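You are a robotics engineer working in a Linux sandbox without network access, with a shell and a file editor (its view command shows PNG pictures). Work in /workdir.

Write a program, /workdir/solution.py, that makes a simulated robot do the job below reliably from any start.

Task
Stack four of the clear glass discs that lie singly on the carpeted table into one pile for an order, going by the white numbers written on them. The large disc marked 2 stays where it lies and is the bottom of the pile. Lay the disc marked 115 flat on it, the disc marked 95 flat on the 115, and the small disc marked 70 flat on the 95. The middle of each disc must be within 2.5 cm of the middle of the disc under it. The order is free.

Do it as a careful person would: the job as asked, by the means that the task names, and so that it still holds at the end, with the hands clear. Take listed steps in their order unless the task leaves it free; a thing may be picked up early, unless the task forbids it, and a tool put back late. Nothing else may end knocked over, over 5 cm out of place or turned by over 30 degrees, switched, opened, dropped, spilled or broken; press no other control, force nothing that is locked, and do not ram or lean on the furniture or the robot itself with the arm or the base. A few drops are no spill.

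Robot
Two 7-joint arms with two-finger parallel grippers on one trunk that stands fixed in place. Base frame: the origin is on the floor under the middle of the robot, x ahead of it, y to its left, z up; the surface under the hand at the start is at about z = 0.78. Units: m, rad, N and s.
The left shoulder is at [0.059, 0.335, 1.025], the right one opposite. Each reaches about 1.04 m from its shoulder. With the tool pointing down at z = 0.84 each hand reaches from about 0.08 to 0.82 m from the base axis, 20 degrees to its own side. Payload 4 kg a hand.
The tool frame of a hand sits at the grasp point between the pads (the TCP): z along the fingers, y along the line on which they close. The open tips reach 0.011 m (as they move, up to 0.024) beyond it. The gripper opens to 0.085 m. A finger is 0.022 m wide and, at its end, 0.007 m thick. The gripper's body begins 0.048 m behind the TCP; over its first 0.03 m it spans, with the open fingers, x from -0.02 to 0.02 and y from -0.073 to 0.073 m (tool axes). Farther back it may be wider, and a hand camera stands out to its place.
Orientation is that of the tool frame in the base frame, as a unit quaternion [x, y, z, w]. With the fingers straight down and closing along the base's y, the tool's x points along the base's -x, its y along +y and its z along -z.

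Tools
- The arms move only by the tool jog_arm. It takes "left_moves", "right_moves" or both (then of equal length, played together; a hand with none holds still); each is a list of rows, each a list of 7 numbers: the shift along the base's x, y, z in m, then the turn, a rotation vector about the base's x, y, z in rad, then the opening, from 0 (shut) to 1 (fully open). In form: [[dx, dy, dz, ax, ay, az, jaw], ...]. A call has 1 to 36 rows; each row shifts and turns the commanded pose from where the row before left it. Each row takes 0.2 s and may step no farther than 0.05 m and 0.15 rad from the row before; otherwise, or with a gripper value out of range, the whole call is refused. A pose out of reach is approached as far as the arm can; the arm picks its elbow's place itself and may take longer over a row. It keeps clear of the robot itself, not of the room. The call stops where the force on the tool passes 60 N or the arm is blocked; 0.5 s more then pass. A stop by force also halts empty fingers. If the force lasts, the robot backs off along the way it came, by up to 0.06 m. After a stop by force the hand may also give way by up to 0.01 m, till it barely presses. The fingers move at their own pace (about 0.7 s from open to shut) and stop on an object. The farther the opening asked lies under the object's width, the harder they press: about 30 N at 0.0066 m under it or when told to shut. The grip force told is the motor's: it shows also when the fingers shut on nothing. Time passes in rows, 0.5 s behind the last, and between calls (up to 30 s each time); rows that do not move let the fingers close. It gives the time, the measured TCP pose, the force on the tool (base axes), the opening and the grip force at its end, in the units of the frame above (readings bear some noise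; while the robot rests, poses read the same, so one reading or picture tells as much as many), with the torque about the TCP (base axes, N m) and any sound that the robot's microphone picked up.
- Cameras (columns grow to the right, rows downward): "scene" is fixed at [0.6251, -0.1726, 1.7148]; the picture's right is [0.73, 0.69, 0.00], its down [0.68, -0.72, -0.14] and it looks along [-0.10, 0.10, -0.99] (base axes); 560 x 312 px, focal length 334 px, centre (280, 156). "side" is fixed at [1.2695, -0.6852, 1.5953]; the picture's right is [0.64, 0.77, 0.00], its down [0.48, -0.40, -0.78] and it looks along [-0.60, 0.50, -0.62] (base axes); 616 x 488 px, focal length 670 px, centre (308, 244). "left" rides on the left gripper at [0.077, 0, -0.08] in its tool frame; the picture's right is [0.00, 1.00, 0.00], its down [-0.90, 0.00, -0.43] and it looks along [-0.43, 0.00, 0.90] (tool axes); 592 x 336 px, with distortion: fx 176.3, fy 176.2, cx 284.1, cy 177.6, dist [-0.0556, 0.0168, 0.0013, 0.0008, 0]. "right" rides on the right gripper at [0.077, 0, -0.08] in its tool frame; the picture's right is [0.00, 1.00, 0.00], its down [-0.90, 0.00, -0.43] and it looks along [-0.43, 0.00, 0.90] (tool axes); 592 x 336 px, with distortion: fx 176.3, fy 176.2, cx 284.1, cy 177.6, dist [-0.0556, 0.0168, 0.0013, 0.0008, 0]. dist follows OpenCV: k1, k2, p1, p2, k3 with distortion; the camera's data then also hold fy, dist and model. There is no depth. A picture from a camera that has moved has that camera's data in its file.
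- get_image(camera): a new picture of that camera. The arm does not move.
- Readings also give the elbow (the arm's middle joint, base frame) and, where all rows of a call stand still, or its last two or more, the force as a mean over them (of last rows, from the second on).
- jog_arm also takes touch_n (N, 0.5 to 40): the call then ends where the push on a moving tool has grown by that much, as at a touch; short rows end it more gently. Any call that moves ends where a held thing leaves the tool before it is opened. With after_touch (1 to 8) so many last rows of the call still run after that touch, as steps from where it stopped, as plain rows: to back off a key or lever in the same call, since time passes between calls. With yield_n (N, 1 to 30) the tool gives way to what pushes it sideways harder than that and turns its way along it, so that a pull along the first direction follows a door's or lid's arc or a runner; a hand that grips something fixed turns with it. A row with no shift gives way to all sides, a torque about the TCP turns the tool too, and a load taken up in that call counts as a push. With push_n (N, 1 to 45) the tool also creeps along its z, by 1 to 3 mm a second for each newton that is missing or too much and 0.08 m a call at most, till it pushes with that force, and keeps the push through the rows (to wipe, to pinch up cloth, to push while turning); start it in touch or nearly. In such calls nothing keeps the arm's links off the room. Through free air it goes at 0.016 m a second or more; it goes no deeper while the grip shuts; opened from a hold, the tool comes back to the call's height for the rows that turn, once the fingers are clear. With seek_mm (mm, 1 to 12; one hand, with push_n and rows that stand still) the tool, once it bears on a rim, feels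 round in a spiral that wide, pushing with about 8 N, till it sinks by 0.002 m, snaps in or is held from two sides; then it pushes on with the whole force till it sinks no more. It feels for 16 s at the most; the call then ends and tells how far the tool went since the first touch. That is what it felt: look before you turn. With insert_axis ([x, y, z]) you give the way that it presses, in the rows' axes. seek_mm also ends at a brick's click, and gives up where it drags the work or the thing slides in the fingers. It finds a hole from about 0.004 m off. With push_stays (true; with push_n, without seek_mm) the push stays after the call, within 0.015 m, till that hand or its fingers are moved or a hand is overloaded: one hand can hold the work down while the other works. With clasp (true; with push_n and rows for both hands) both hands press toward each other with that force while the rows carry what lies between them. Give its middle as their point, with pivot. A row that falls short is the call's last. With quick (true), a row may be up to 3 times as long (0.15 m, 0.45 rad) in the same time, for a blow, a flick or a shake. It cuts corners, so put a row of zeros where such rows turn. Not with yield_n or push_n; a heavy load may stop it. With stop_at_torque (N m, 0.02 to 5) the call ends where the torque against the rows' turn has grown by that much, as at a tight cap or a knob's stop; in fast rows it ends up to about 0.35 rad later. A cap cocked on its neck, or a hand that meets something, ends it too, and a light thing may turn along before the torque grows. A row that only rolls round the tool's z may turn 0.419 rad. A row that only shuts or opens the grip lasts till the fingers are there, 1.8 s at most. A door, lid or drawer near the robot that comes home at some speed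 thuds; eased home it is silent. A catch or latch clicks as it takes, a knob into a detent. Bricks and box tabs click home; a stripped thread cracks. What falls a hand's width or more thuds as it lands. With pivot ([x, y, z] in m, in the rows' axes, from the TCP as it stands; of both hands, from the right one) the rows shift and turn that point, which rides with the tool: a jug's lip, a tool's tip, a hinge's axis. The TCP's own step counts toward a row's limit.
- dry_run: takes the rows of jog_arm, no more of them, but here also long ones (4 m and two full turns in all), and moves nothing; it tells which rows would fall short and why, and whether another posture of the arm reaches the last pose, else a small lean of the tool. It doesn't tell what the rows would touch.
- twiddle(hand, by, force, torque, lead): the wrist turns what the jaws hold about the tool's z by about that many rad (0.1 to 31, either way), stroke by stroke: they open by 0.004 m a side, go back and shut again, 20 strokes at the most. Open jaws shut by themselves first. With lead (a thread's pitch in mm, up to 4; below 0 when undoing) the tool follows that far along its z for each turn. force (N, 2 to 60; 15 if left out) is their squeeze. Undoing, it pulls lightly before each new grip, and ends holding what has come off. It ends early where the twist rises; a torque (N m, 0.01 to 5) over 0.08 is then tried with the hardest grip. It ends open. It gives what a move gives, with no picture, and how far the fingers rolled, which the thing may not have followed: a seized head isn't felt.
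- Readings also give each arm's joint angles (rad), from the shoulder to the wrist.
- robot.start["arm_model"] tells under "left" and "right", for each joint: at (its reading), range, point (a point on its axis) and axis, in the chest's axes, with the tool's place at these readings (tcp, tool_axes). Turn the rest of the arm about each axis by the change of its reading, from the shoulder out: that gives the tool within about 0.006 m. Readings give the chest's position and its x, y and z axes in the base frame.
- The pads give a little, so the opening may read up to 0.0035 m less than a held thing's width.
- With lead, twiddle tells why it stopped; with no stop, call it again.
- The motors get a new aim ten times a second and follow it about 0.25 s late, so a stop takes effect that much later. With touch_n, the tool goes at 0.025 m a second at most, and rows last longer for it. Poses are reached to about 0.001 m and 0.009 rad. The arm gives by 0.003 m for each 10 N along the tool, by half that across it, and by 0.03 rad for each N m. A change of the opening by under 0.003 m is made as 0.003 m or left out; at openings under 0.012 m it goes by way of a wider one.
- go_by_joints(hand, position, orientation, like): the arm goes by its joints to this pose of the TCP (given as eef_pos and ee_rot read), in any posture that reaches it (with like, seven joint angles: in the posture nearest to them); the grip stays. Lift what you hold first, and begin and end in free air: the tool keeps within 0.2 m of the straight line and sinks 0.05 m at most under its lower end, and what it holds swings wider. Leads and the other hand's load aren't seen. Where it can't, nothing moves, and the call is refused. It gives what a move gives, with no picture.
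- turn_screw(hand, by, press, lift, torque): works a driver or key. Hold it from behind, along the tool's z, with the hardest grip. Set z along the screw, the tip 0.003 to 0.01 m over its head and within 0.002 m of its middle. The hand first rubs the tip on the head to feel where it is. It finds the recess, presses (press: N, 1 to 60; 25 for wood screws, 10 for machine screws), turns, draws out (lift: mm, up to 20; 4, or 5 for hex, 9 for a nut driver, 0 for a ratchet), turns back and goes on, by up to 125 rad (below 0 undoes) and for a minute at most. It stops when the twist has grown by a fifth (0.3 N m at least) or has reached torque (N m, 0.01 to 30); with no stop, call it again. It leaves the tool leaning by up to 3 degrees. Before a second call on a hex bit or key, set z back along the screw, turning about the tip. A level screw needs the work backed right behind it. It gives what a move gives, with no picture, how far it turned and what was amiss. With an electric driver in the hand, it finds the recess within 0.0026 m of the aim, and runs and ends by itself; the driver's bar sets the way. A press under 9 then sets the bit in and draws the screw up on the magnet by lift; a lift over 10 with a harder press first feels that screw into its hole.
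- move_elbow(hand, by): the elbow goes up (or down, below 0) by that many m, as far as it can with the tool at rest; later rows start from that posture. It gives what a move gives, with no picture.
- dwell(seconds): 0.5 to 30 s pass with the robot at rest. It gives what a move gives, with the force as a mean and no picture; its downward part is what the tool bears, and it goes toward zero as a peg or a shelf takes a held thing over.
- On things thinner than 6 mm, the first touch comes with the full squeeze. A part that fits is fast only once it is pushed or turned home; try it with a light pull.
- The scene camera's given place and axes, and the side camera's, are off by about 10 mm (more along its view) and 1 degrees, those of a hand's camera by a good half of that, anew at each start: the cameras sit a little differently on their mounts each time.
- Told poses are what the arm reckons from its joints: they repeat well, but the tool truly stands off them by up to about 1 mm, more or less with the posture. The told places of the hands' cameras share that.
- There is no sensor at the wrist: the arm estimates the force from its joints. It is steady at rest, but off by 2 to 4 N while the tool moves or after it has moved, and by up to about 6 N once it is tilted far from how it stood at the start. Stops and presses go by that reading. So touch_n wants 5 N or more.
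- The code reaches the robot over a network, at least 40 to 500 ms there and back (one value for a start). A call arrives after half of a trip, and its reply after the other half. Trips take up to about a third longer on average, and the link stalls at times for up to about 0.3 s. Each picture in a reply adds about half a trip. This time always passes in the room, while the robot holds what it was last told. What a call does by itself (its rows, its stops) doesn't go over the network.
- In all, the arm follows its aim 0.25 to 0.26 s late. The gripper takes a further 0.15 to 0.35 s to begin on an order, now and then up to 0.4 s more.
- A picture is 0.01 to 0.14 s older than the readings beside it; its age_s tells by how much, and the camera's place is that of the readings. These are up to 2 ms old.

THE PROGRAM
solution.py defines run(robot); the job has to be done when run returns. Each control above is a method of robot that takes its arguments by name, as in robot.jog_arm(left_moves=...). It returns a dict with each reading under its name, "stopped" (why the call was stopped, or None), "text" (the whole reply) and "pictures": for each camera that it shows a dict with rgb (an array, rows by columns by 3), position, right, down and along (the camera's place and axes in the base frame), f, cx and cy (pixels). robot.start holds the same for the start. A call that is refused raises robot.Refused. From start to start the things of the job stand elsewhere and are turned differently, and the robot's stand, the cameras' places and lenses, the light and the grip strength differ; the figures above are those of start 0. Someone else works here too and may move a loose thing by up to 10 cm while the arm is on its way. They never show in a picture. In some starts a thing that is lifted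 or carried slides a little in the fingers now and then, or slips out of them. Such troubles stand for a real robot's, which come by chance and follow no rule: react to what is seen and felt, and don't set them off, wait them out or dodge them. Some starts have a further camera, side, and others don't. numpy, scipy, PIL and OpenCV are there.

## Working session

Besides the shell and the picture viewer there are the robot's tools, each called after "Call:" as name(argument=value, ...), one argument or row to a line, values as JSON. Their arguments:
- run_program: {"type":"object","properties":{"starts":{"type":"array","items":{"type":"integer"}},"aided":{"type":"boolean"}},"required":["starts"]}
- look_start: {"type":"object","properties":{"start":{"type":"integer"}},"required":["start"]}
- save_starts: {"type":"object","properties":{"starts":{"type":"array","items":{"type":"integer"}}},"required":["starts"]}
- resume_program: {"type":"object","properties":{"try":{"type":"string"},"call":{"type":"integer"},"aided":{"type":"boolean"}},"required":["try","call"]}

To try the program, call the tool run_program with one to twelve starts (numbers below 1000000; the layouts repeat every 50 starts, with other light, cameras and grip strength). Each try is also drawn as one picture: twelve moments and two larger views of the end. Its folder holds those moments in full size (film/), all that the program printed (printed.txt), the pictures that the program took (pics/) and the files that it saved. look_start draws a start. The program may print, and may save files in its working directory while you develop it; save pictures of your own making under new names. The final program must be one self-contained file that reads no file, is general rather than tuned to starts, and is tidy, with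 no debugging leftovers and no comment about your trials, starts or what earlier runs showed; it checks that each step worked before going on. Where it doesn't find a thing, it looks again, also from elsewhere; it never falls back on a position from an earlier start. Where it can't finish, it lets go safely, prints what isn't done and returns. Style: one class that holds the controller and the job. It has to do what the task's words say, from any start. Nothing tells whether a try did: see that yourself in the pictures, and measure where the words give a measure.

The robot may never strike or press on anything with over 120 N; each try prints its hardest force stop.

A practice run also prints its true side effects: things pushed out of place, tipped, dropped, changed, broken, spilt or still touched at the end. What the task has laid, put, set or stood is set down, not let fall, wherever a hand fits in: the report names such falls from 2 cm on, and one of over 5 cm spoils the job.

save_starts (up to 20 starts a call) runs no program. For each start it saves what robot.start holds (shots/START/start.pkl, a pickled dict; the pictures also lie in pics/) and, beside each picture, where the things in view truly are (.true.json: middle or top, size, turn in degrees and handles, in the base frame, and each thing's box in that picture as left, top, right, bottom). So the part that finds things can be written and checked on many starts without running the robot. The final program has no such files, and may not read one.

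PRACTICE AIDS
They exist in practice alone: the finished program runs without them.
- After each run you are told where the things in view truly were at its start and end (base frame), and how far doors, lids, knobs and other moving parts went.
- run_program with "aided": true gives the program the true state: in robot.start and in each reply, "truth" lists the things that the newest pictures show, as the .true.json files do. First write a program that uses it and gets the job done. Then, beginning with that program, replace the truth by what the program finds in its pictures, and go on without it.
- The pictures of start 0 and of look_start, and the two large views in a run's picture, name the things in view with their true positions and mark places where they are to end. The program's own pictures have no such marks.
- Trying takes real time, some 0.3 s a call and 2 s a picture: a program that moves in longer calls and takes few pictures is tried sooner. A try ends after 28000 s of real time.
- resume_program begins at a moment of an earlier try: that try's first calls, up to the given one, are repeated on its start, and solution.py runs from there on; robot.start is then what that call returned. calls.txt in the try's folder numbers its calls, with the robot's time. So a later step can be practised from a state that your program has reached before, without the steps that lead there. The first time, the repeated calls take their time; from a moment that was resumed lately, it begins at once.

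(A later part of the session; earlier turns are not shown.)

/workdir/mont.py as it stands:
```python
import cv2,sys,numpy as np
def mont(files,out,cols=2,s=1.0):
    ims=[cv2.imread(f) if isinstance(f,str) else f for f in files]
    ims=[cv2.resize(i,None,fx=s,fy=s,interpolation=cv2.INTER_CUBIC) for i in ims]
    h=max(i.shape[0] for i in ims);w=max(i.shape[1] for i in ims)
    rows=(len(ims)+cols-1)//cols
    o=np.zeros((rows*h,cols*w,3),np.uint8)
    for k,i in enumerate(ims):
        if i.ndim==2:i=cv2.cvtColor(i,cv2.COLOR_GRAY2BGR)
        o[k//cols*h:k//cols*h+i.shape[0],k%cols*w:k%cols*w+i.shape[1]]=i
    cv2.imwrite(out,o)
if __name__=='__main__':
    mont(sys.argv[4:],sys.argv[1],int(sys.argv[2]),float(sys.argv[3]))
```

View /workdir/v/a.png

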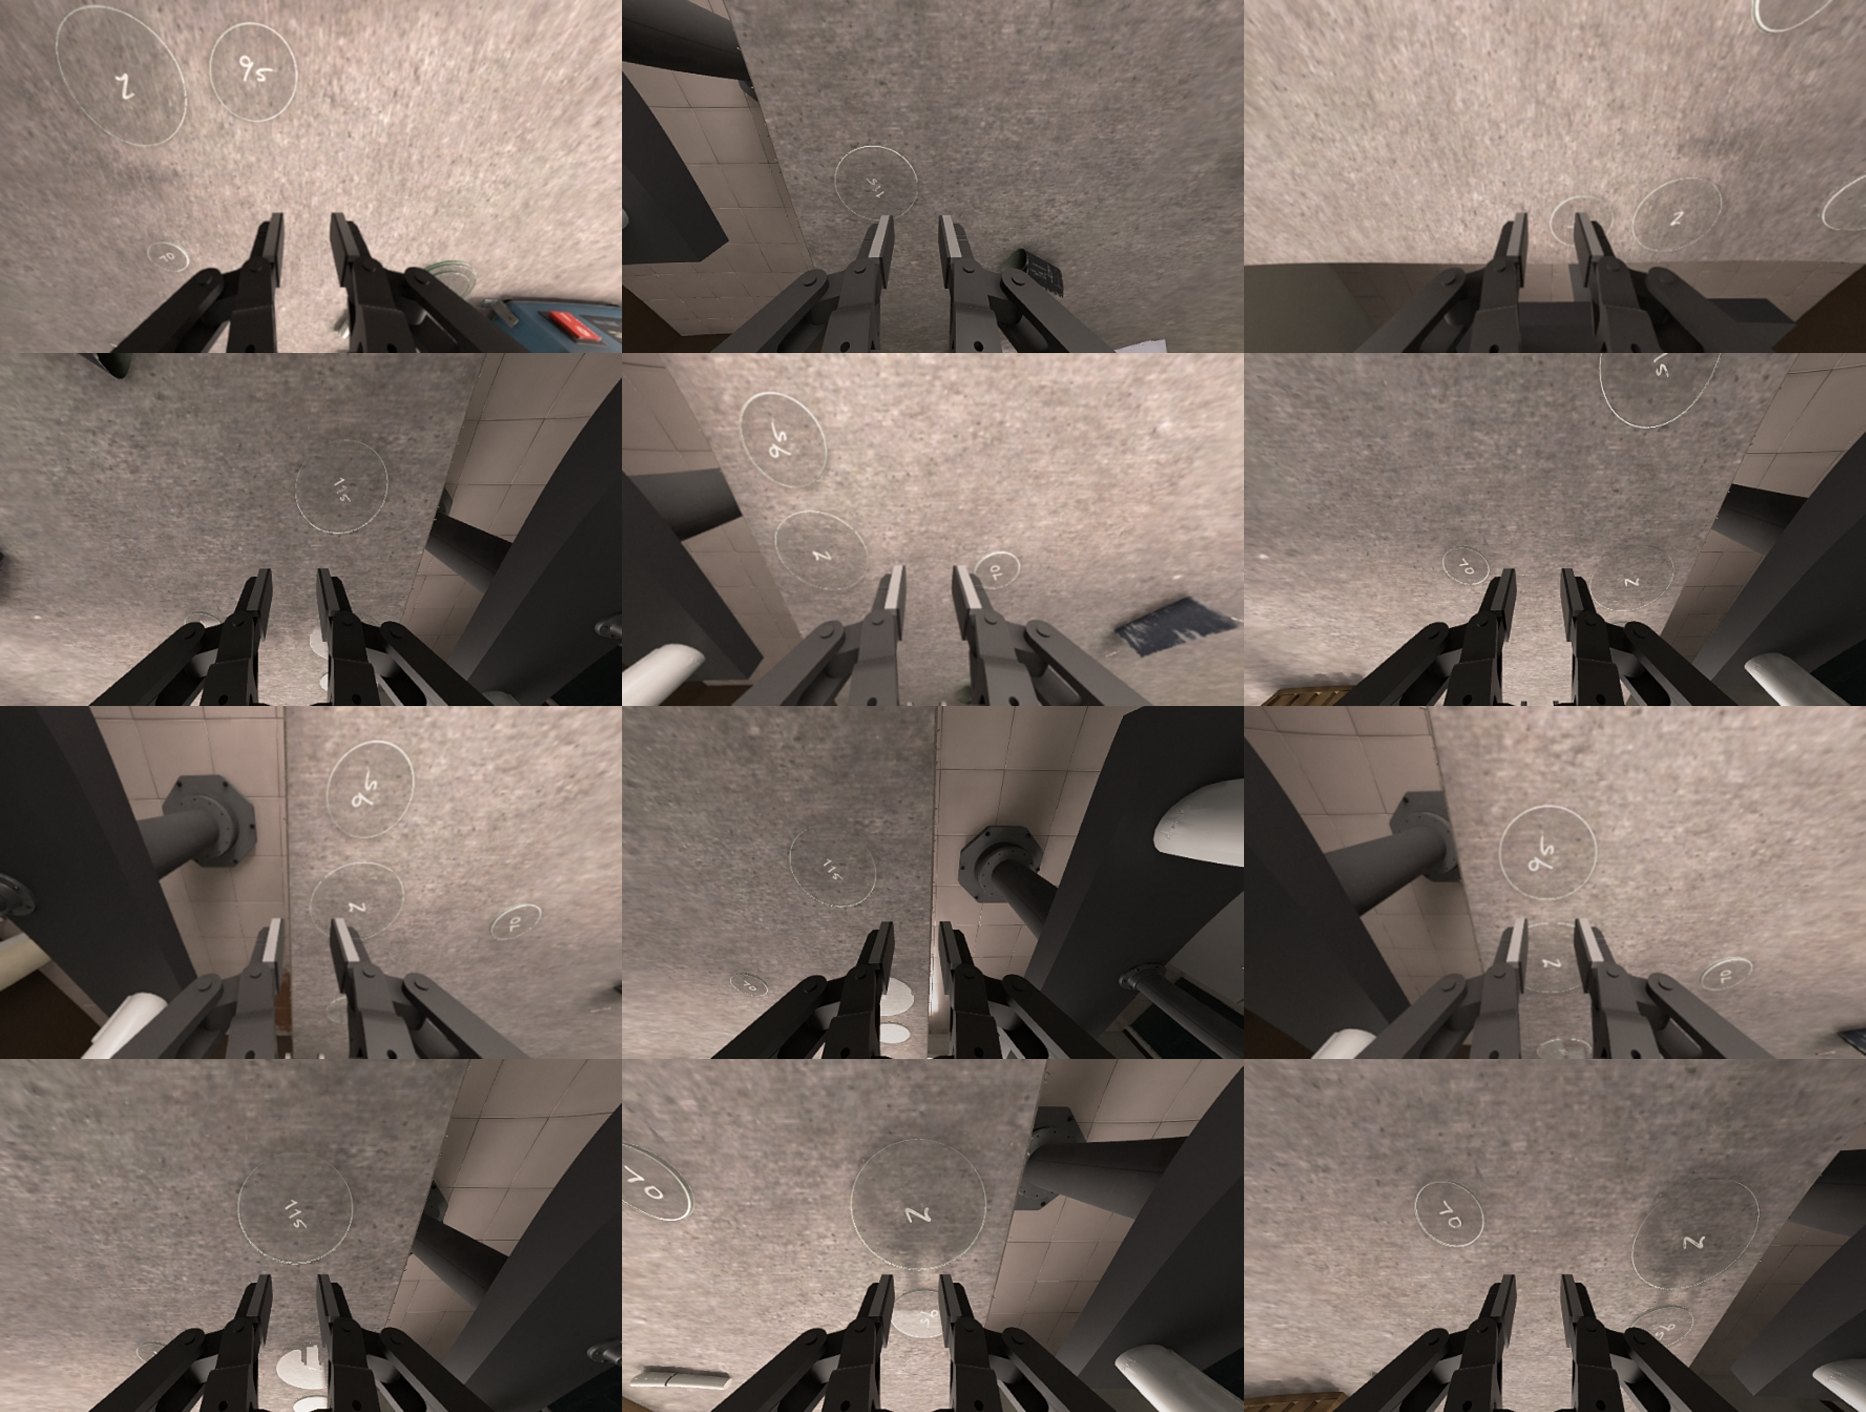

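```bash
cd /workdir; cat > vis.py <<'E'
import numpy as np, cv2, itertools, time
from scipy.spatial.transform import Rotation as Rot
from scipy.optimize import least_squares
PX=0.001
class V:
    def __init__(s):
        s.mount={'left':np.zeros(6),'right':np.zeros(6)}; s.table=0.78
    def view(s,hand,pic,pos,rot,opening=0.03):
        v=dict(hand=hand,pos=np.array(pic['position'],float),axes=np.array([pic['right'],pic['down'],pic['along']],float),
               K=np.array([[pic['f'],0,pic['cx']],[0,pic.get('fy',pic['f']),pic['cy']],[0,0,1.]]),dist=np.array(pic.get('dist',np.zeros(5)),float))
        g=np.log(pic['rgb'].astype(np.float32).mean(2)+12)
        v['gray']=g; v['rgb']=pic['rgb']
        w=opening/2
        pts=np.array([[x,sg*y,z] for sg in(1,-1) for x,y,z in[(0.013,w+0.012,0.028),(0.016,w+0.035,-0.01),(0.02,0.075,-0.05),(0.02,0.075,-0.075),(-0.03,0,-0.05)]])
        uv=s.project(v,rot.apply(pts)+pos,np.zeros(6))[0]
        m=np.ones(g.shape,np.uint8)
        cv2.fillConvexPoly(m,cv2.convexHull(np.int32(uv)),0)
        v['free']=cv2.erode(m,np.ones((13,13),np.uint8)); v['free'][[0,1,-1,-2]]=0; v['free'][:,[0,1,-1,-2]]=0
        return v
    def pose(s,v,m=None):
        m=s.mount[v['hand']] if m is None else m
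        return v['pos']+m[3:]@v['axes'],Rot.from_rotvec(m[:3]).as_matrix()@v['axes']
    def project(s,v,P,m=None):
        o,A=s.pose(v,m)
        c=(P-o)@A.T
        z=np.maximum(c[...,2],1e-3);x=np.clip(c[...,0]/z,-4,4);y=np.clip(c[...,1]/z,-4,4)
        k1,k2,p1,p2,k3=v['dist'];r=x*x+y*y;k=1+r*(k1+r*(k2+r*k3))
        xd=x*k+2*p1*x*y+p2*(r+2*x*x);yd=y*k+p1*(r+2*y*y)+2*p2*x*y
        K=v['K']
        return np.stack([K[0,0]*xd+K[0,2],K[1,1]*yd+K[1,2]],-1),c
    def sample(s,v,img,P,coarse=0.003):
        uv,c=s.project(v,P);uv=uv.astype(np.float32)
        ok=cv2.remap(v['free'],uv,None,cv2.INTER_NEAREST)>0
        o=s.pose(v)[0]
        size=np.sqrt(np.maximum(c[...,2],0)**3/np.maximum(o[2]-P[...,2],1e-3))/v['K'][0,0]
        ok&=(c[...,2]>0.02)&(size<coarse)&(np.linalg.norm(P[...,:2]-o[:2],axis=-1)<1.6*(o[2]-P[...,2]))
        return cv2.remap(img,uv,None,cv2.INTER_CUBIC,borderMode=cv2.BORDER_REPLICATE),ok,c
    def grid(s,lo,hi,z,px=PX):
        X,Y=np.meshgrid(np.arange(lo[0],hi[0],px),np.arange(lo[1],hi[1],px),indexing='ij')
        return np.stack([X,Y,np.full_like(X,z)],-1)
    def calibrate(s,views,log=print):
        for search in(18,4):
            G=s.grid((0.25,-0.6),(1.0,0.6),s.table,0.0015)
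            maps=[]
            for v in views:
                im,ok,_=s.sample(v,v['gray'],G,0.0024)
                im=cv2.GaussianBlur(im,(0,0),0.8)-cv2.GaussianBlur(im,(0,0),4)
                maps.append((np.clip(im,-0.08,0.08),ok,cv2.erode(ok.astype(np.uint8),np.ones((33,33),np.uint8),borderValue=0)>0))
            pairs=[];h=14;n=h+search
            for a,b in itertools.combinations(range(len(views)),2):
                both=maps[a][2]&maps[b][2]
                spots=[(i,j) for i in range(n,G.shape[0]-n,20) for j in range(n,G.shape[1]-n,20) if both[i,j]]
                pa,pb=[],[]
                for i,j in spots:
                    r=cv2.matchTemplate(maps[b][0][i-n:i+n+1,j-n:j+n+1],maps[a][0][i-h:i+h+1,j-h:j+h+1],cv2.TM_CCOEFF_NORMED)
                    u,w=np.unravel_index(r.argmax(),r.shape)
                    if r[u,w]<0.5 or not(0<u<2*search and 0<w<2*search):continue
                    du=(r[u-1,w]-r[u+1,w])/(2*(r[u-1,w]+r[u+1,w]-2*r[u,w])-1e-9)
                    dw=(r[u,w-1]-r[u,w+1])/(2*(r[u,w-1]+r[u,w+1]-2*r[u,w])-1e-9)
                    pa.append(G[i,j]);pb.append(G[i,j]+np.array([u+du-search,w+dw-search,0])*0.0015)
                if len(pa)>=4:
                    pairs.append((views[a],s.project(views[a],np.array(pa))[1],views[b],s.project(views[b],np.array(pb))[1]))
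            def ground(v,rays,x):
                o,A=s.pose(v,x[:6] if v['hand']=='left' else x[6:12]);d=rays@A
                return o[:2]+d[:,:2]*((x[12]-o[2])/d[:,2:])
            def res(x):
                e=[(ground(a,ra,x)-ground(b,rb,x)).ravel()/0.0007 for a,ra,b,rb in pairs]
                return np.concatenate(e+[x[:12]/np.tile([0.02]*3+[0.01]*3,2),[(x[12]-0.78)/0.002]])
            x=np.r_[s.mount['left'],s.mount['right'],s.table]
            if search>4: x=least_squares(res,x,loss='soft_l1',x_scale=0.005,max_nfev=30).x
            x=least_squares(res,x,loss='cauchy',x_scale=0.005,max_nfev=30).x
            s.mount={'left':x[:6],'right':x[6:12]};s.table=x[12]
            e=np.linalg.norm(res(x)[:-13].reshape(-1,2),axis=1)*0.7
        log('cal',len(pairs),len(e),'med %.2f inl %.2f'%(np.median(e),(e<1.5).mean()),np.round(x*1000,1))
E
cat > t1.py <<'E'
from vis import *
import pickle,glob
from mont import mont
np.set_printoptions(linewidth=200,suppress=True)
for f in sorted(glob.glob('runs/007_*/survey.pkl')):
    d=pickle.load(open(f,'rb'));s=V()
    vs=[s.view(e['hand'],e['pic'],e['pos'],Rot.from_quat(e['rot'])) for e in d['D']]
    t=time.time();print(f,end=' ');s.calibrate(vs[:14]);print('   ',round(time.time()-t,1))
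    pickle.dump((s.mount,s.table),open(f.replace('survey','cal'),'wb'))
    if 'start9' in f:
        ims=[]
        for i in[0,3,8,9]:
            im=vs[i]['rgb'][...,::-1].copy();im[vs[i]['free']==0,2]=255;ims.append(im)
        G=s.grid((0.3,-0.5),(1.0,0.45),s.table+0.005)
        acc=0;w=0
        for v in vs[:14]:
            im,ok,_=s.sample(v,v['gray']-cv2.GaussianBlur(v['gray'],(0,0),8),G,0.0024);acc=acc+im*ok;w=w+ok
        mont(ims,'v/a.png',2,1);a=cv2.imread('v/a.png')
        mont([a,np.uint8(np.clip(128+500*acc/np.maximum(w,1),0,255))],'v/a.png',2,0.85)
E
python3 t1.py
```

```text
runs/007_start0/survey.pkl cal 60 2319 med 0.41 inl 0.91 [ -2.    6.8  -2.5   1.4   6.1  -4.6   4.9   5.4 -11.4   3.1   0.4   6.9 780.5]
    1.9
runs/007_start12/survey.pkl cal 60 1846 med 0.36 inl 0.84 [  8.6   3.3 -10.7   0.2  -7.2   3.6   5.1  -3.5  -2.9  11.3  -4.3   0.6 774. ]
    1.9
runs/007_start17/survey.pkl cal 58 2194 med 0.39 inl 0.93 [ -2.4  -3.5  -5.1   2.1  -7.8   1.8  -5.8   1.   -4.8   4.6   0.6  -0.1 780.8]
    1.8
runs/007_start19/survey.pkl cal 57 2406 med 0.65 inl 0.90 [  1.9   0.5   3.3   1.8   6.9  -2.7   5.1   2.3  -7.4  -2.7  -2.6   2.1 784.4]
    1.8
runs/007_start21/survey.pkl cal 77 2595 med 0.48 inl 0.90 [ -4.6   4.6  11.2  -5.7   1.   -3.5   7.6  -4.2  -0.4   5.1  -0.   15.3 774.9]
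    2.2
runs/007_start25/survey.pkl cal 75 2883 med 0.35 inl 0.95 [ -1.5 -10.1  12.4  -5.1   0.8  -1.2  -3.6  -0.1  -1.7   3.   -1.9   5.6 783.2]
    2.1
runs/007_start4/survey.pkl cal 75 2439 med 0.50 inl 0.83 [  0.   -8.9  -0.4   1.1  -3.3   7.6   7.8  -1.8   4.8   3.5  -5.1   1.9 777.1]
    2.1
runs/007_start9/survey.pkl cal 58 2100 med 0.53 inl 0.88 [  0.7   1.   -4.7  -5.    0.9   7.7  -8.5  -3.7  -3.1   3.1   0.4   3.9 780. ]
    2.1
```

View /workdir/v/a.png

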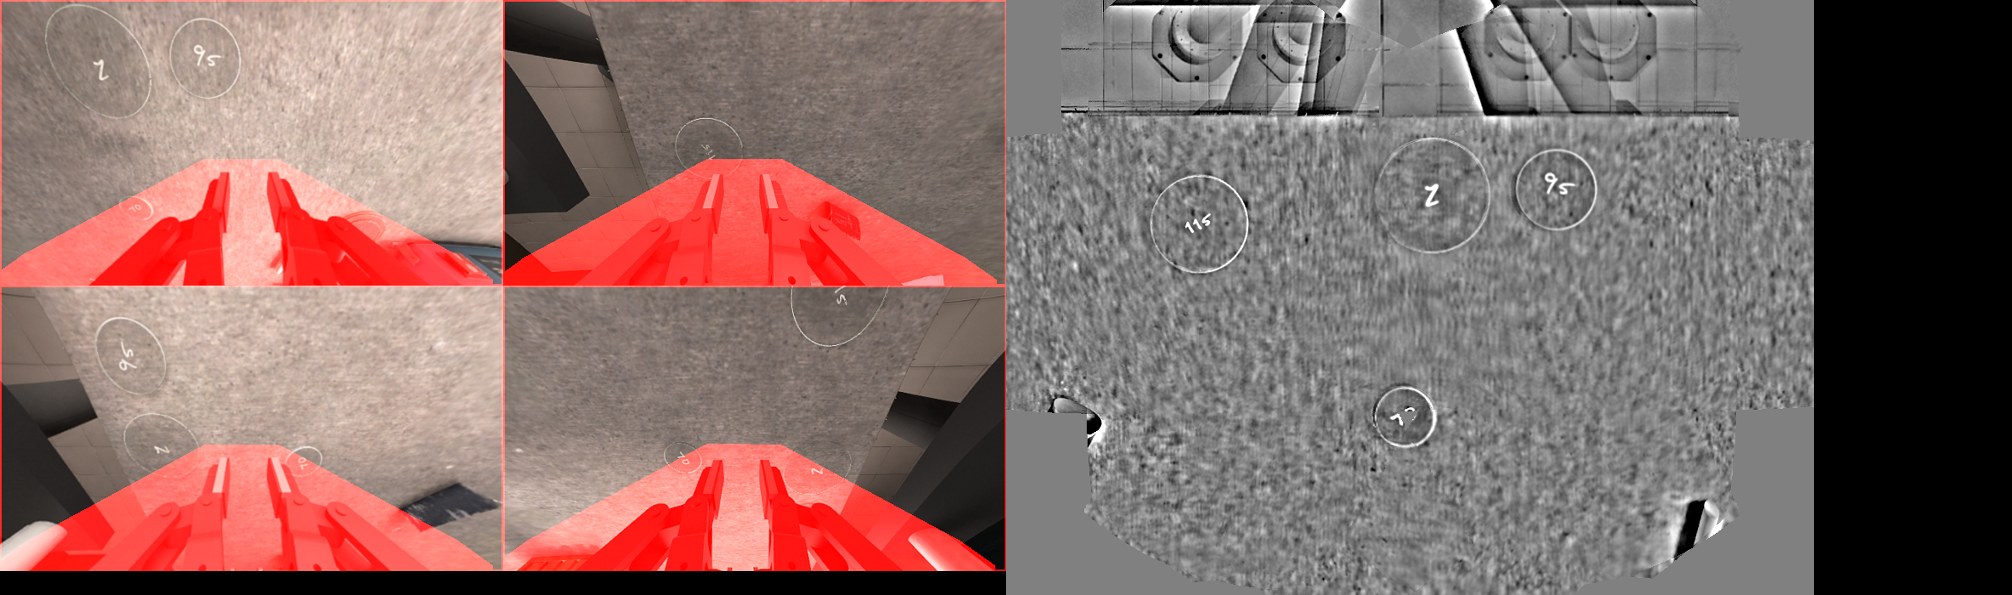

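```bash
cd /workdir; sed -i 's/(x\[12\]-0.78)\/0.002/(x[12]-0.78)\/0.00001/; s/s.mount={.left.:x\[:6\],.right.:x\[6:12\]};s.table=x\[12\]/s.mount={"left":x[:6],"right":x[6:12]};x[12]=0.78/; s/((x\[12\]-o\[2\])/((0.78-o[2])/' vis.py
cat >> vis.py <<'E'
    def lines(s,v):
        if 'lines' not in v:
            g=v['gray'];d=cv2.GaussianBlur(g,(0,0),0.6)-cv2.GaussianBlur(g,(0,0),1.8)
            rms=np.sqrt(cv2.GaussianBlur(np.minimum(d*d,0.003),(0,0),14))
            v['lines']=np.clip(d/(rms+0.002),-1.5,3.0)
        return v['lines']
    def candidates(s,views,r,lo,hi,z,n=3):
        G=s.grid(np.array(lo)-r,np.array(hi)+r,z)
        acc=np.zeros(G.shape[:2],np.float32);w=acc.copy()
        for v in views:
            im,ok,_=s.sample(v,s.lines(v),G);acc+=im*ok;w+=ok
        acc/=np.sqrt(np.maximum(w,1))
        k=int(r/PX)+6;d=np.hypot(*np.mgrid[-k:k+1,-k:k+1])-r/PX
        ring=np.exp(-0.5*(d/0.9)**2).astype(np.float32);ring/=ring.sum()
        wide=np.exp(-0.5*(d/2.5)**2).astype(np.float32);wide/=wide.sum()
        sc=cv2.filter2D(acc,-1,ring-wide,borderType=cv2.BORDER_CONSTANT)
        seen=cv2.filter2D((w>0).astype(np.float32),-1,ring,borderType=cv2.BORDER_CONSTANT)
        sc=sc*np.sqrt(r/PX/np.maximum(seen,0.3))*(seen>0.3)
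        out=[]
        for _ in range(n):
            i,j=np.unravel_index(sc.argmax(),sc.shape);out.append((G[i,j].copy(),float(sc[i,j])))
            sc[max(i-12,0):i+13,max(j-12,0):j+13]=-1
        return out
    def fit(s,views,r,c):
        c=np.array(c,float);z0=c[2];N=72
        ang=(np.arange(N*6)+0.5)*2*np.pi/(N*6);U=np.stack([np.cos(ang),np.sin(ang),0*ang],-1)
        mid=U.reshape(N,6,3).mean(1);mid/=np.linalg.norm(mid,axis=1,keepdims=True)
        for it in range(3):
            off=np.arange(-0.004,0.00401,0.00025)
            O,Dd,sec=[],[],[]
            for v in views:
                im,ok,_=s.sample(v,s.lines(v),c+U[:,None]*(r+off)[None,:,None])
                prof=im.reshape(N,6,-1).mean(1);good=ok.reshape(N,-1).all(1)
                P=c+mid*(r+off[prof.argmax(1)])[:,None];o=s.pose(v)[0]
                O.append(np.tile(o,(good.sum(),1)));Dd.append((P-o)[good]);sec.append(np.flatnonzero(good))
            O,Dd,sec=map(np.concatenate,(O,Dd,sec))
            if len(sec)<20:return None
            def res(x):
                return np.linalg.norm(O[:,:2]+Dd[:,:2]*((x[2]-O[:,2:])/Dd[:,2:])-x[:2],axis=1)-r
            c=least_squares(lambda x:np.r_[res(x)/0.0005,(x[2]-z0)/0.01],c,loss='cauchy',x_scale=0.001).x
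        hit=np.abs(res(c))<0.0008
        return c,hit.mean(),len(set(sec[hit]))/N,len(set(sec))/N
E
python3 t1.py | grep cal | cut -c1-150
cat > t2.py <<'E'
from vis import *
import pickle,glob
np.set_printoptions(linewidth=200,suppress=True,precision=1)
for f in sorted(glob.glob('runs/007_*/survey.pkl')):
    d=pickle.load(open(f,'rb'));s=V();s.mount,_=pickle.load(open(f.replace('survey','cal'),'rb'))
    vs=[s.view(e['hand'],e['pic'],e['pos'],Rot.from_quat(e['rot'])) for e in d['D']]
    print(f)
    for size,ci in((136,16),(115,15),(95,14),(70,17)):
        r=size/2000;tr=np.array(d['T'][size]['centre']);tr[2]=0.785
        line=f'  {size}'
        for name,vv,lo,hi in(('all',vs[6:14],(0.3,-0.5),(0.95,0.4)),('one',[vs[ci]],tr[:2]-0.12,tr[:2]+0.12)):
            cs=s.candidates(vv,r,lo,hi,0.785,2)
            fs=[s.fit(vv,r,c) for c,_ in cs]
            line+=f' |{name} sc {cs[0][1]:.1f}/{cs[1][1]:.1f} '
            line+=(f'err {(fs[0][0]-tr)*1000} hit {fs[0][1]:.2f} cov {fs[0][2]:.2f}/{fs[0][3]:.2f}' if fs[0] else 'None')+(f' 2nd {fs[1][1]:.2f}' if fs[1] else '')
        print(line)
E
time python3 t2.py
```

```text
runs/007_start0/survey.pkl cal 60 2319 med 0.42 inl 0.91 [ -2.    6.8  -2.5   1.4   5.9  -4.1   4.9   5.4 -11.4   3.1   0.2   7.4 780. ]
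runs/007_start12/survey.pkl cal 60 1848 med 0.40 inl 0.83 [  8.5   3.5 -11.    0.2  -4.5  -1.7   5.3  -3.7  -2.6  11.3  -1.7  -4.7 780. ]
runs/007_start17/survey.pkl cal 58 2194 med 0.40 inl 0.94 [ -2.4  -3.5  -5.    2.1  -8.2   2.4  -5.8   1.1  -4.9   4.7   0.3   0.6 780. ]
runs/007_start19/survey.pkl cal 57 2405 med 0.64 inl 0.89 [  1.8   0.4   3.8   1.8   5.    1.1   5.    2.3  -7.6  -2.7  -4.5   6.  780. ]
runs/007_start21/survey.pkl cal 77 2593 med 0.48 inl 0.90 [ -4.6   4.7  11.1  -5.7   3.3  -8.1   7.2  -4.4  -0.2   5.    2.4  10.7 780. ]
runs/007_start25/survey.pkl cal 75 2881 med 0.35 inl 0.95 [ -1.4 -10.2  12.6  -5.1  -0.7   1.7  -3.4  -0.   -1.8   3.   -3.5   8.4 780. ]
runs/007_start4/survey.pkl cal 75 2440 med 0.50 inl 0.83 [  0.   -8.9  -0.4   1.1  -2.    5.    7.8  -1.9   4.9   3.4  -3.7  -0.7 780. ]
runs/007_start9/survey.pkl cal 58 2100 med 0.53 inl 0.88 [  0.7   1.   -4.7  -5.    0.9   7.7  -8.5  -3.7  -3.1   3.1   0.4   3.9 780. ]
runs/007_start0/survey.pkl
  136 |all sc 5.2/2.0 err [ 0.6 -1.1 -2.8] hit 0.64 cov 0.81/1.00 2nd 0.30 |one sc 2.7/1.7 err [ 0.6  0.9 -3.5] hit 1.00 cov 0.75/0.75 2nd 0.30
  115 |all sc 5.8/2.3 err [ 0.8  0.1 -3.1] hit 0.78 cov 1.00/1.00 2nd 0.26 |one sc 2.5/1.6 err [ 0.3  0.6 -3.6] hit 1.00 cov 0.79/0.79 2nd 0.31
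  95 |all sc 9.3/2.7 err [ 0.8 -0.4 -2.5] hit 0.80 cov 1.00/1.00 2nd 0.27 |one sc 6.4/1.3 err [ 0.8 -0.8 -3.2] hit 1.00 cov 1.00/1.00 2nd 0.33
  70 |all sc 3.4/3.2 err [-0.2  2.1  1.2] hit 0.60 cov 0.49/0.89 2nd 0.34 |one sc 3.8/1.3 err [ 2.2  2.2 -5.8] hit 0.85 cov 0.85/1.00 2nd 0.43
runs/007_start12/survey.pkl
  136 |all sc 5.4/2.5 err [-0.5 -0.8 -2.6] hit 0.61 cov 0.74/0.96 2nd 0.28 |one sc 3.5/1.8 err [-0.4 -0.  -2.6] hit 0.89 cov 0.65/0.74 2nd 0.38
  115 |all sc 7.1/3.0 err [-0.1 -0.2 -2.6] hit 0.75 cov 0.86/1.00 2nd 0.28 |one sc 4.1/1.6 err [-0.5  0.2 -2.7] hit 0.84 cov 0.68/0.81 2nd 0.43
  95 |all sc 8.2/3.6 err [ 0.2 -0.1 -2.7] hit 0.75 cov 1.00/1.00 2nd 0.38 |one sc 6.4/1.4 err [-0.2 -0.4 -3.2] hit 1.00 cov 0.88/0.88 2nd 0.36
  70 |all sc 3.4/3.1 err [-0.4 -0.3 -2.2] hit 0.62 cov 0.57/1.00 2nd 0.30 |one sc 3.2/1.1 err [ 6.6  2.9 -7.8] hit 0.78 cov 0.78/1.00 2nd 0.41
runs/007_start17/survey.pkl
  136 |all sc 6.7/2.5 err [ 0.6 -0.5 -1.9] hit 0.63 cov 0.69/0.92 2nd 0.27 |one sc 2.7/1.9 err [-0.2  0.3 -3. ] hit 0.94 cov 0.71/0.75 2nd 0.29
  115 |all sc 6.8/2.9 err [-0.1 -0.  -2.9] hit 0.85 cov 1.00/1.00 2nd 0.34 |one sc 3.8/1.7 err [ 0.1  0.5 -3.1] hit 1.00 cov 0.78/0.78
  95 |all sc 8.6/3.4 err [ 0.6 -0.1 -2.4] hit 0.76 cov 1.00/1.00 2nd 0.37 |one sc 6.2/1.7 err [ 0.7 -0.1 -2.8] hit 1.00 cov 0.78/0.78 2nd 0.31
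  70 |all sc 3.8/2.6 err [-0.4  0.5  1.1] hit 0.64 cov 0.54/0.86 2nd 0.33 |one sc 5.0/1.3 err [ 1.7  1.3 -4.6] hit 1.00 cov 1.00/1.00 2nd 0.36
runs/007_start19/survey.pkl
  136 |all sc 7.7/2.6 err [ 0.2 -1.  -2.5] hit 0.61 cov 0.62/1.00 2nd 0.27 |one sc 2.2/1.7 err [ 0.3  1.8 -3.6] hit 0.88 cov 0.62/0.71 2nd 0.32
  115 |all sc 4.6/3.0 err [-0.1  1.9 -3.5] hit 0.59 cov 1.00/1.00 2nd 0.27 |one sc 2.8/1.8 err [ 0.7  2.1 -3.1] hit 0.91 cov 0.67/0.74 2nd 0.56
  95 |all sc 9.9/2.6 err [ 1.  -0.3 -3. ] hit 0.78 cov 1.00/1.00 2nd 0.32 |one sc 5.8/1.5 err [ 1.3 -0.6 -3.5] hit 1.00 cov 1.00/1.00 2nd 0.35
  70 |all sc 5.2/2.7 err [ 0.3  0.4 -1.5] hit 0.49 cov 0.79/1.00 2nd 0.31 |one sc 4.8/1.2 err [-0.4  2.4 -4.7] hit 0.97 cov 0.97/1.00 2nd 0.38
runs/007_start21/survey.pkl
  136 |all sc 6.6/3.1 err [-0.1 -1.5 -2.7] hit 0.59 cov 0.83/1.00 2nd 0.27 |one sc 2.0/1.6 err [133.3 -70.   -2.2] hit 0.59 cov 0.22/0.38 2nd 0.29
  115 |all sc 5.3/3.5 err [ 0.6 -0.1 -1.9] hit 0.60 cov 0.67/0.96 2nd 0.31 |one sc 3.8/1.4 err [ 3.5  0.3 -3.7] hit 0.78 cov 0.64/0.82 2nd 0.39
  95 |all sc 9.5/2.7 err [ 0.  -0.5 -3. ] hit 0.81 cov 1.00/1.00 2nd 0.41 |one sc 5.1/2.1 err [ 2.7 -1.  -5. ] hit 0.79 cov 0.79/1.00 2nd 0.38
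  70 |all sc 4.3/3.2 err [-4.4  0.3  2.7] hit 0.88 cov 0.58/0.62 2nd 0.23 |one sc 3.0/1.3 err [ 6.9  3.3 -7. ] hit 0.78 cov 0.78/1.00 2nd 0.33
runs/007_start25/survey.pkl
  136 |all sc 4.3/4.1 err [-0.  -0.9 -2.5] hit 0.61 cov 0.99/1.00 2nd 0.67 |one sc 1.7/1.6 err [-128.3 -185.7   -1.7] hit 0.29 cov 0.29/1.00 2nd 0.37
  115 |all sc 5.7/4.3 err [ 1.1 -0.4 -3.3] hit 0.77 cov 0.75/0.79 2nd 0.62 |one sc 2.4/1.4 err [ 1.8  0.4 -4.8] hit 0.82 cov 0.82/1.00 2nd 0.33
  95 |all sc 11.5/2.7 err [-0.6  0.  -2.4] hit 0.86 cov 1.00/1.00 2nd 0.95 |one sc 6.6/1.7 err [-0.3 -0.5 -3.9] hit 1.00 cov 1.00/1.00 2nd 0.29
  70 |all sc 5.2/3.0 err [0.8 1.8 0.1] hit 0.61 cov 0.64/1.00 2nd 0.33 |one sc 3.9/1.5 err [ 1.4  2.1 -5.2] hit 1.00 cov 1.00/1.00 2nd 0.50
runs/007_start4/survey.pkl
  136 |all sc 6.9/2.9 err [ 0.8 -0.6 -2.8] hit 0.68 cov 1.00/1.00 2nd 0.31 |one sc 1.0/1.0 err [ 109.  -174.    -0.1] hit 0.24 cov 0.21/0.88 2nd 0.23
  115 |all sc 4.1/3.2 err [ 0.7 -0.3 -3.4] hit 0.70 cov 0.94/1.00 2nd 0.31 |one sc 3.2/1.4 err [ 5.2  2.4 -7.4] hit 0.65 cov 0.65/1.00 2nd 0.31
  95 |all sc 5.9/3.6 err [ 0.6  0.5 -2.4] hit 0.66 cov 0.94/1.00 2nd 0.38 |one sc 4.3/2.0 err [ 3.5  0.7 -5.8] hit 0.93 cov 0.93/1.00 2nd 0.31
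  70 |all sc 4.4/3.1 err [0.4 0.9 1.2] hit 0.60 cov 0.53/1.00 2nd 0.32 |one sc 3.4/1.3 err [ 6.6  2.4 -6.9] hit 0.74 cov 0.74/1.00 2nd 0.41
runs/007_start9/survey.pkl
  136 |all sc 6.0/2.9 err [-0.9 -0.3 -2.3] hit 0.71 cov 0.75/1.00 2nd 0.26 |one sc 3.0/1.9 err [-1.5  0.7 -3.2] hit 0.98 cov 0.71/0.72 2nd 0.28
  115 |all sc 8.2/3.1 err [-1.1  0.5 -2.7] hit 0.84 cov 1.00/1.00 2nd 0.33 |one sc 3.5/1.7 err [-1.3  1.5 -3.2] hit 0.98 cov 0.76/0.78 2nd 0.38
  95 |all sc 11.1/3.4 err [-0.6  0.4 -1.9] hit 0.79 cov 1.00/1.00 2nd 0.33 |one sc 6.8/2.1 err [-0.2  0.2 -2.8] hit 1.00 cov 0.97/0.97 2nd 0.30
  70 |all sc 8.0/3.0 err [-2.   1.3  0.4] hit 0.83 cov 0.86/0.96 2nd 0.27 |one sc 4.4/1.3 err [ 0.8  2.3 -5.2] hit 1.00 cov 1.00/1.00 2nd 0.40
real	0m25.806s
user	0m25.686s
sys	0m2.068s
```

```bash
cd /workdir; cat > t3.py <<'E'
from vis import *
import pickle,glob
from mont import mont
np.set_printoptions(linewidth=200,suppress=True,precision=1)
ims=[]
for f in sorted(glob.glob('runs/007_*/survey.pkl')):
    d=pickle.load(open(f,'rb'));s=V();s.mount,_=pickle.load(open(f.replace('survey','cal'),'rb'))
    vs=[s.view(e['hand'],e['pic'],e['pos'],Rot.from_quat(e['rot'])) for e in d['D']]
    line=''
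    for size,ci in((136,16),(115,15),(95,14),(70,17)):
        tr=np.array(d['T'][size]['centre']);tr[2]=0.785
        best=max([(s.fit(vs,size/2000-dr,tr),dr) for dr in np.arange(-0.0005,0.0021,0.0005)],key=lambda t:t[0][1])
        line+=f' | {size} dr {best[1]*1000:.1f} {(best[0][0]-tr)*1000} {best[0][1]:.2f}'
        if any(k in f for k in('start0','start9','start19','start17')):
            G=s.grid(tr[:2]-0.075,tr[:2]+0.075,0.785,0.0004)
            im=s.sample(vs[ci],vs[ci]['rgb'],G)[0][...,::-1].copy()
            for a in np.arange(0,6.28,0.5): cv2.circle(im,(int(round(187.5+size/0.8*np.cos(a))),int(round(187.5+size/0.8*np.sin(a)))),1,(0,0,255),-1)
            ims.append(im)
    print(line)
mont(ims,'v/a.png',4,1)
E
python3 t3.py
```

```text
 | 136 dr 1.0 [ 0.6  0.2 -1.5] 0.81 | 115 dr 0.5 [ 0.6  0.3 -2.3] 0.92 | 95 dr 0.5 [ 0.6  0.  -1.1] 0.82 | 70 dr 1.5 [-1.   0.5  0.2] 0.69
 | 136 dr 0.5 [-0.4 -0.2 -2. ] 0.77 | 115 dr 0.5 [-0.4 -0.1 -1.3] 0.84 | 95 dr 0.5 [-0.1  0.2 -1.4] 0.82 | 70 dr 1.0 [ 0.5  0.6 -1.8] 0.80
 | 136 dr 0.5 [ 0.   0.  -1.7] 0.76 | 115 dr 0.5 [-0.2 -0.  -1.8] 0.96 | 95 dr 0.5 [ 0.7  0.3 -1.4] 0.90 | 70 dr 1.0 [-0.1 -0.1 -0.4] 0.88
 | 136 dr 1.0 [ 0.6  0.7 -1.4] 0.71 | 115 dr 1.0 [ 0.7  1.8 -1.2] 0.75 | 95 dr 0.5 [ 1.  -0.1 -1.8] 0.93 | 70 dr 1.0 [ 0.1  1.  -0.4] 0.74
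 | 136 dr 0.5 [-0.1 -0.7 -2.2] 0.74 | 115 dr 0.5 [ 0.3  0.3 -1.2] 0.79 | 95 dr 0.5 [-0.  -0.5 -1.5] 0.86 | 70 dr 1.0 [-2.3  0.6  0.4] 0.69
 | 136 dr 0.5 [ 0.2 -0.5 -2.1] 0.73 | 115 dr 1.0 [ 0.1  0.7 -1.7] 0.90 | 95 dr 0.5 [-0.5  0.2 -1.4] 0.93 | 70 dr 1.0 [-0.1  1.4 -0.8] 0.68
 | 136 dr 0.5 [ 0.8 -0.3 -2.2] 0.73 | 115 dr 1.0 [-0.   0.  -1.8] 0.77 | 95 dr 1.0 [ 0.3 -0.1 -0.4] 0.91 | 70 dr 1.5 [ 0.3  0.6 -0.3] 0.69
 | 136 dr 0.5 [-1.   0.5 -1.7] 0.76 | 115 dr 0.5 [-1.1  0.7 -1.8] 0.93 | 95 dr 1.0 [-0.4  1.2 -0.2] 0.96 | 70 dr 1.0 [-1.5  0.9 -0.7] 0.83
```

View /workdir/v/a.png

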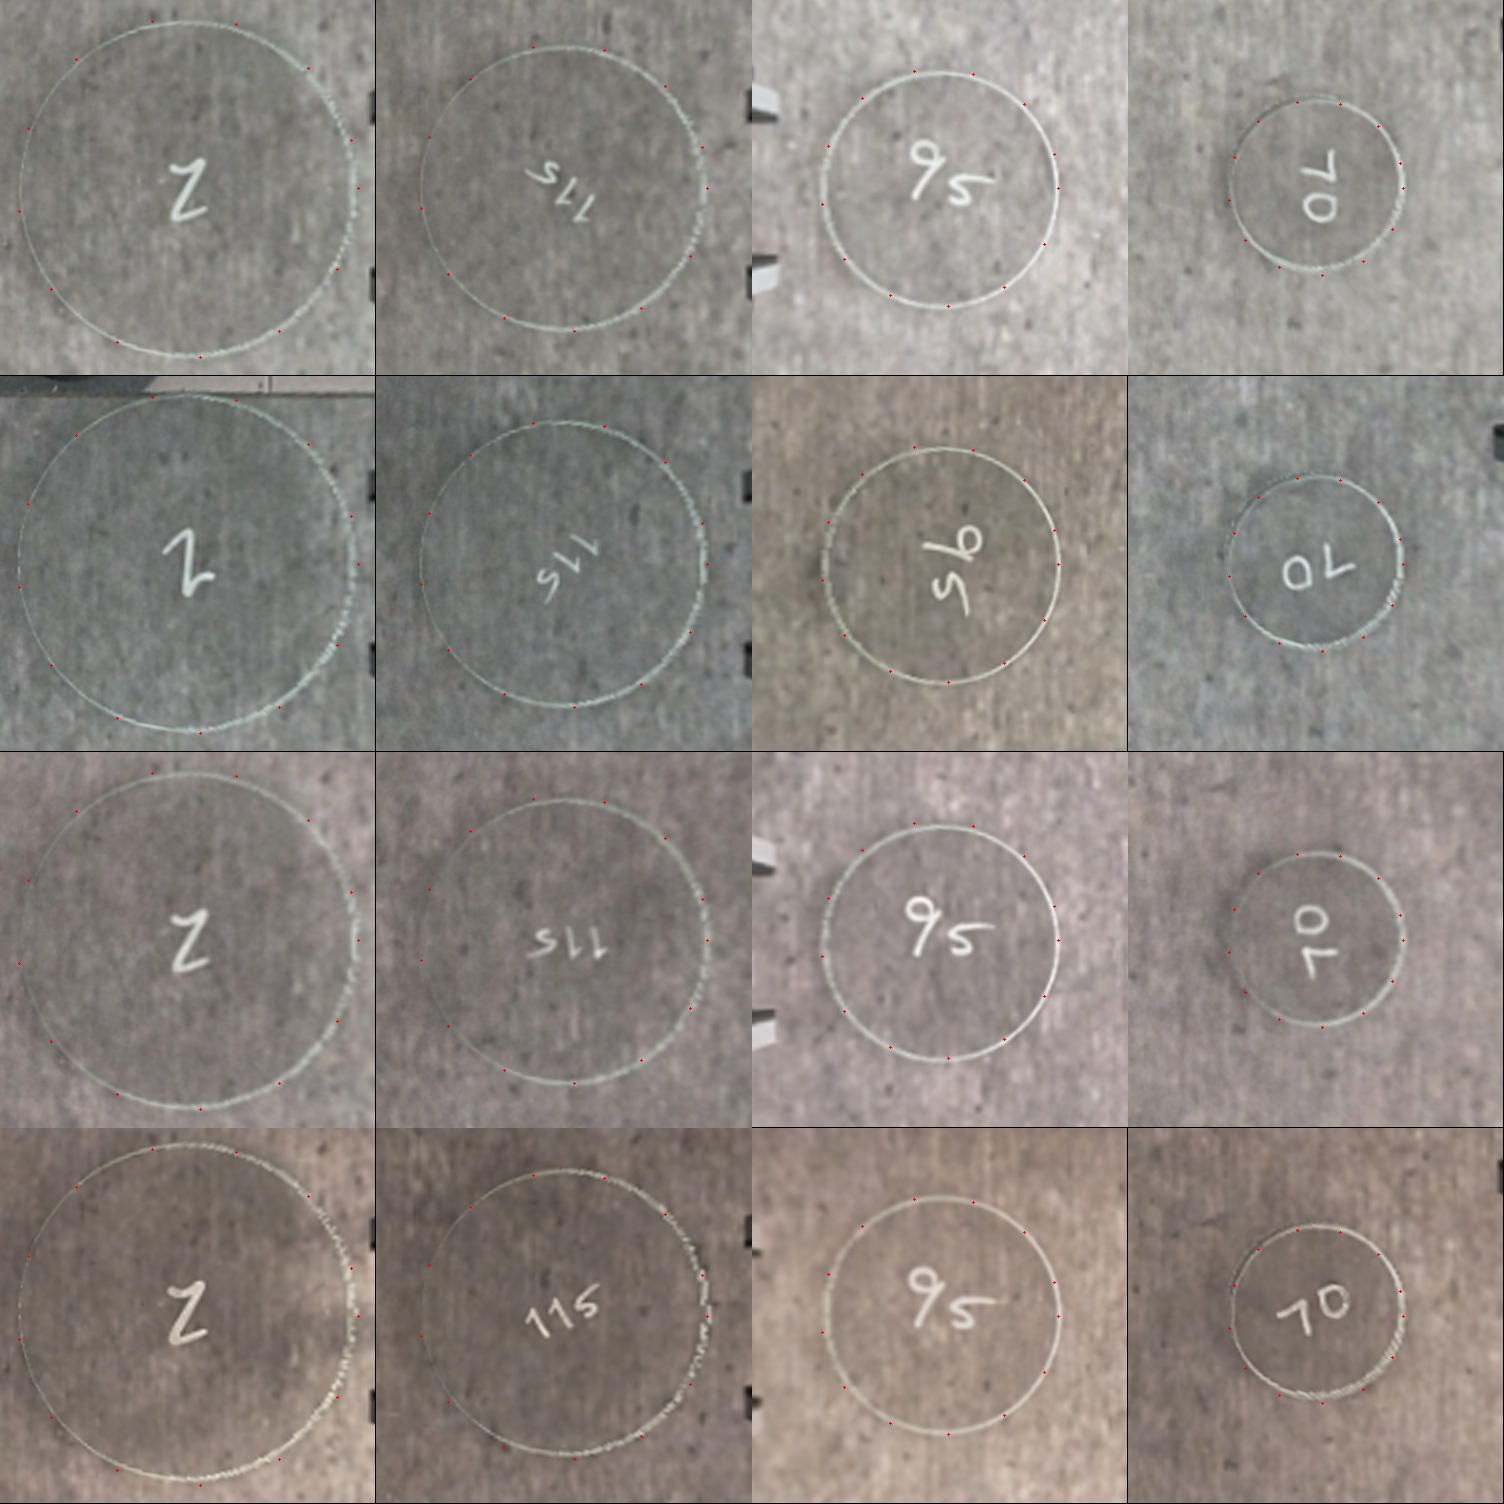

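```bash
cd /workdir; cat > t4.py <<'E'
from vis import *
import pickle,glob
from mont import mont
acc={}
for f in sorted(glob.glob('runs/007_*/survey.pkl')):
    if any(k in f for k in('start4','start21','start25')):continue
    d=pickle.load(open(f,'rb'));s=V();s.mount,_=pickle.load(open(f.replace('survey','cal'),'rb'))
    vs=[s.view(e['hand'],e['pic'],e['pos'],Rot.from_quat(e['rot'])) for e in d['D']]
    for size,ci in((136,16),(115,15),(95,14),(70,17)):
        tr=np.array(d['T'][size]['centre']);tr[2]=0.7835
        c=s.fit([vs[ci]],size/2000-0.0006,tr)[0];c[2]+=0.0015
        a=np.radians(d['T'][size]['yaw'])
        X,Y=np.meshgrid(np.arange(-240,240)*1e-4,-np.arange(-240,240)*1e-4)
        G=c+np.stack([X*np.cos(a)-Y*np.sin(a),X*np.sin(a)+Y*np.cos(a),0*X],-1)
        im=s.sample(vs[ci],vs[ci]['gray'],G)[0];im-=np.median(im);acc[size]=acc.get(size,0)+im/im.max()
ims=[]
for k,a in acc.items():
    im=cv2.cvtColor(np.uint8(np.clip(a/a.max()*255,0,255)),cv2.COLOR_GRAY2BGR)
    for g in range(-20,21,5):
        col=(0,120,0) if g else (0,0,200)
        cv2.line(im,(240+g*10,0),(240+g*10,479),col,1);cv2.line(im,(0,240+g*10),(479,240+g*10),col,1)
    ims.append(im)
mont(ims,'v/a.png',2,1.3)
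E
python3 t4.py
```

```text
(no output)
```

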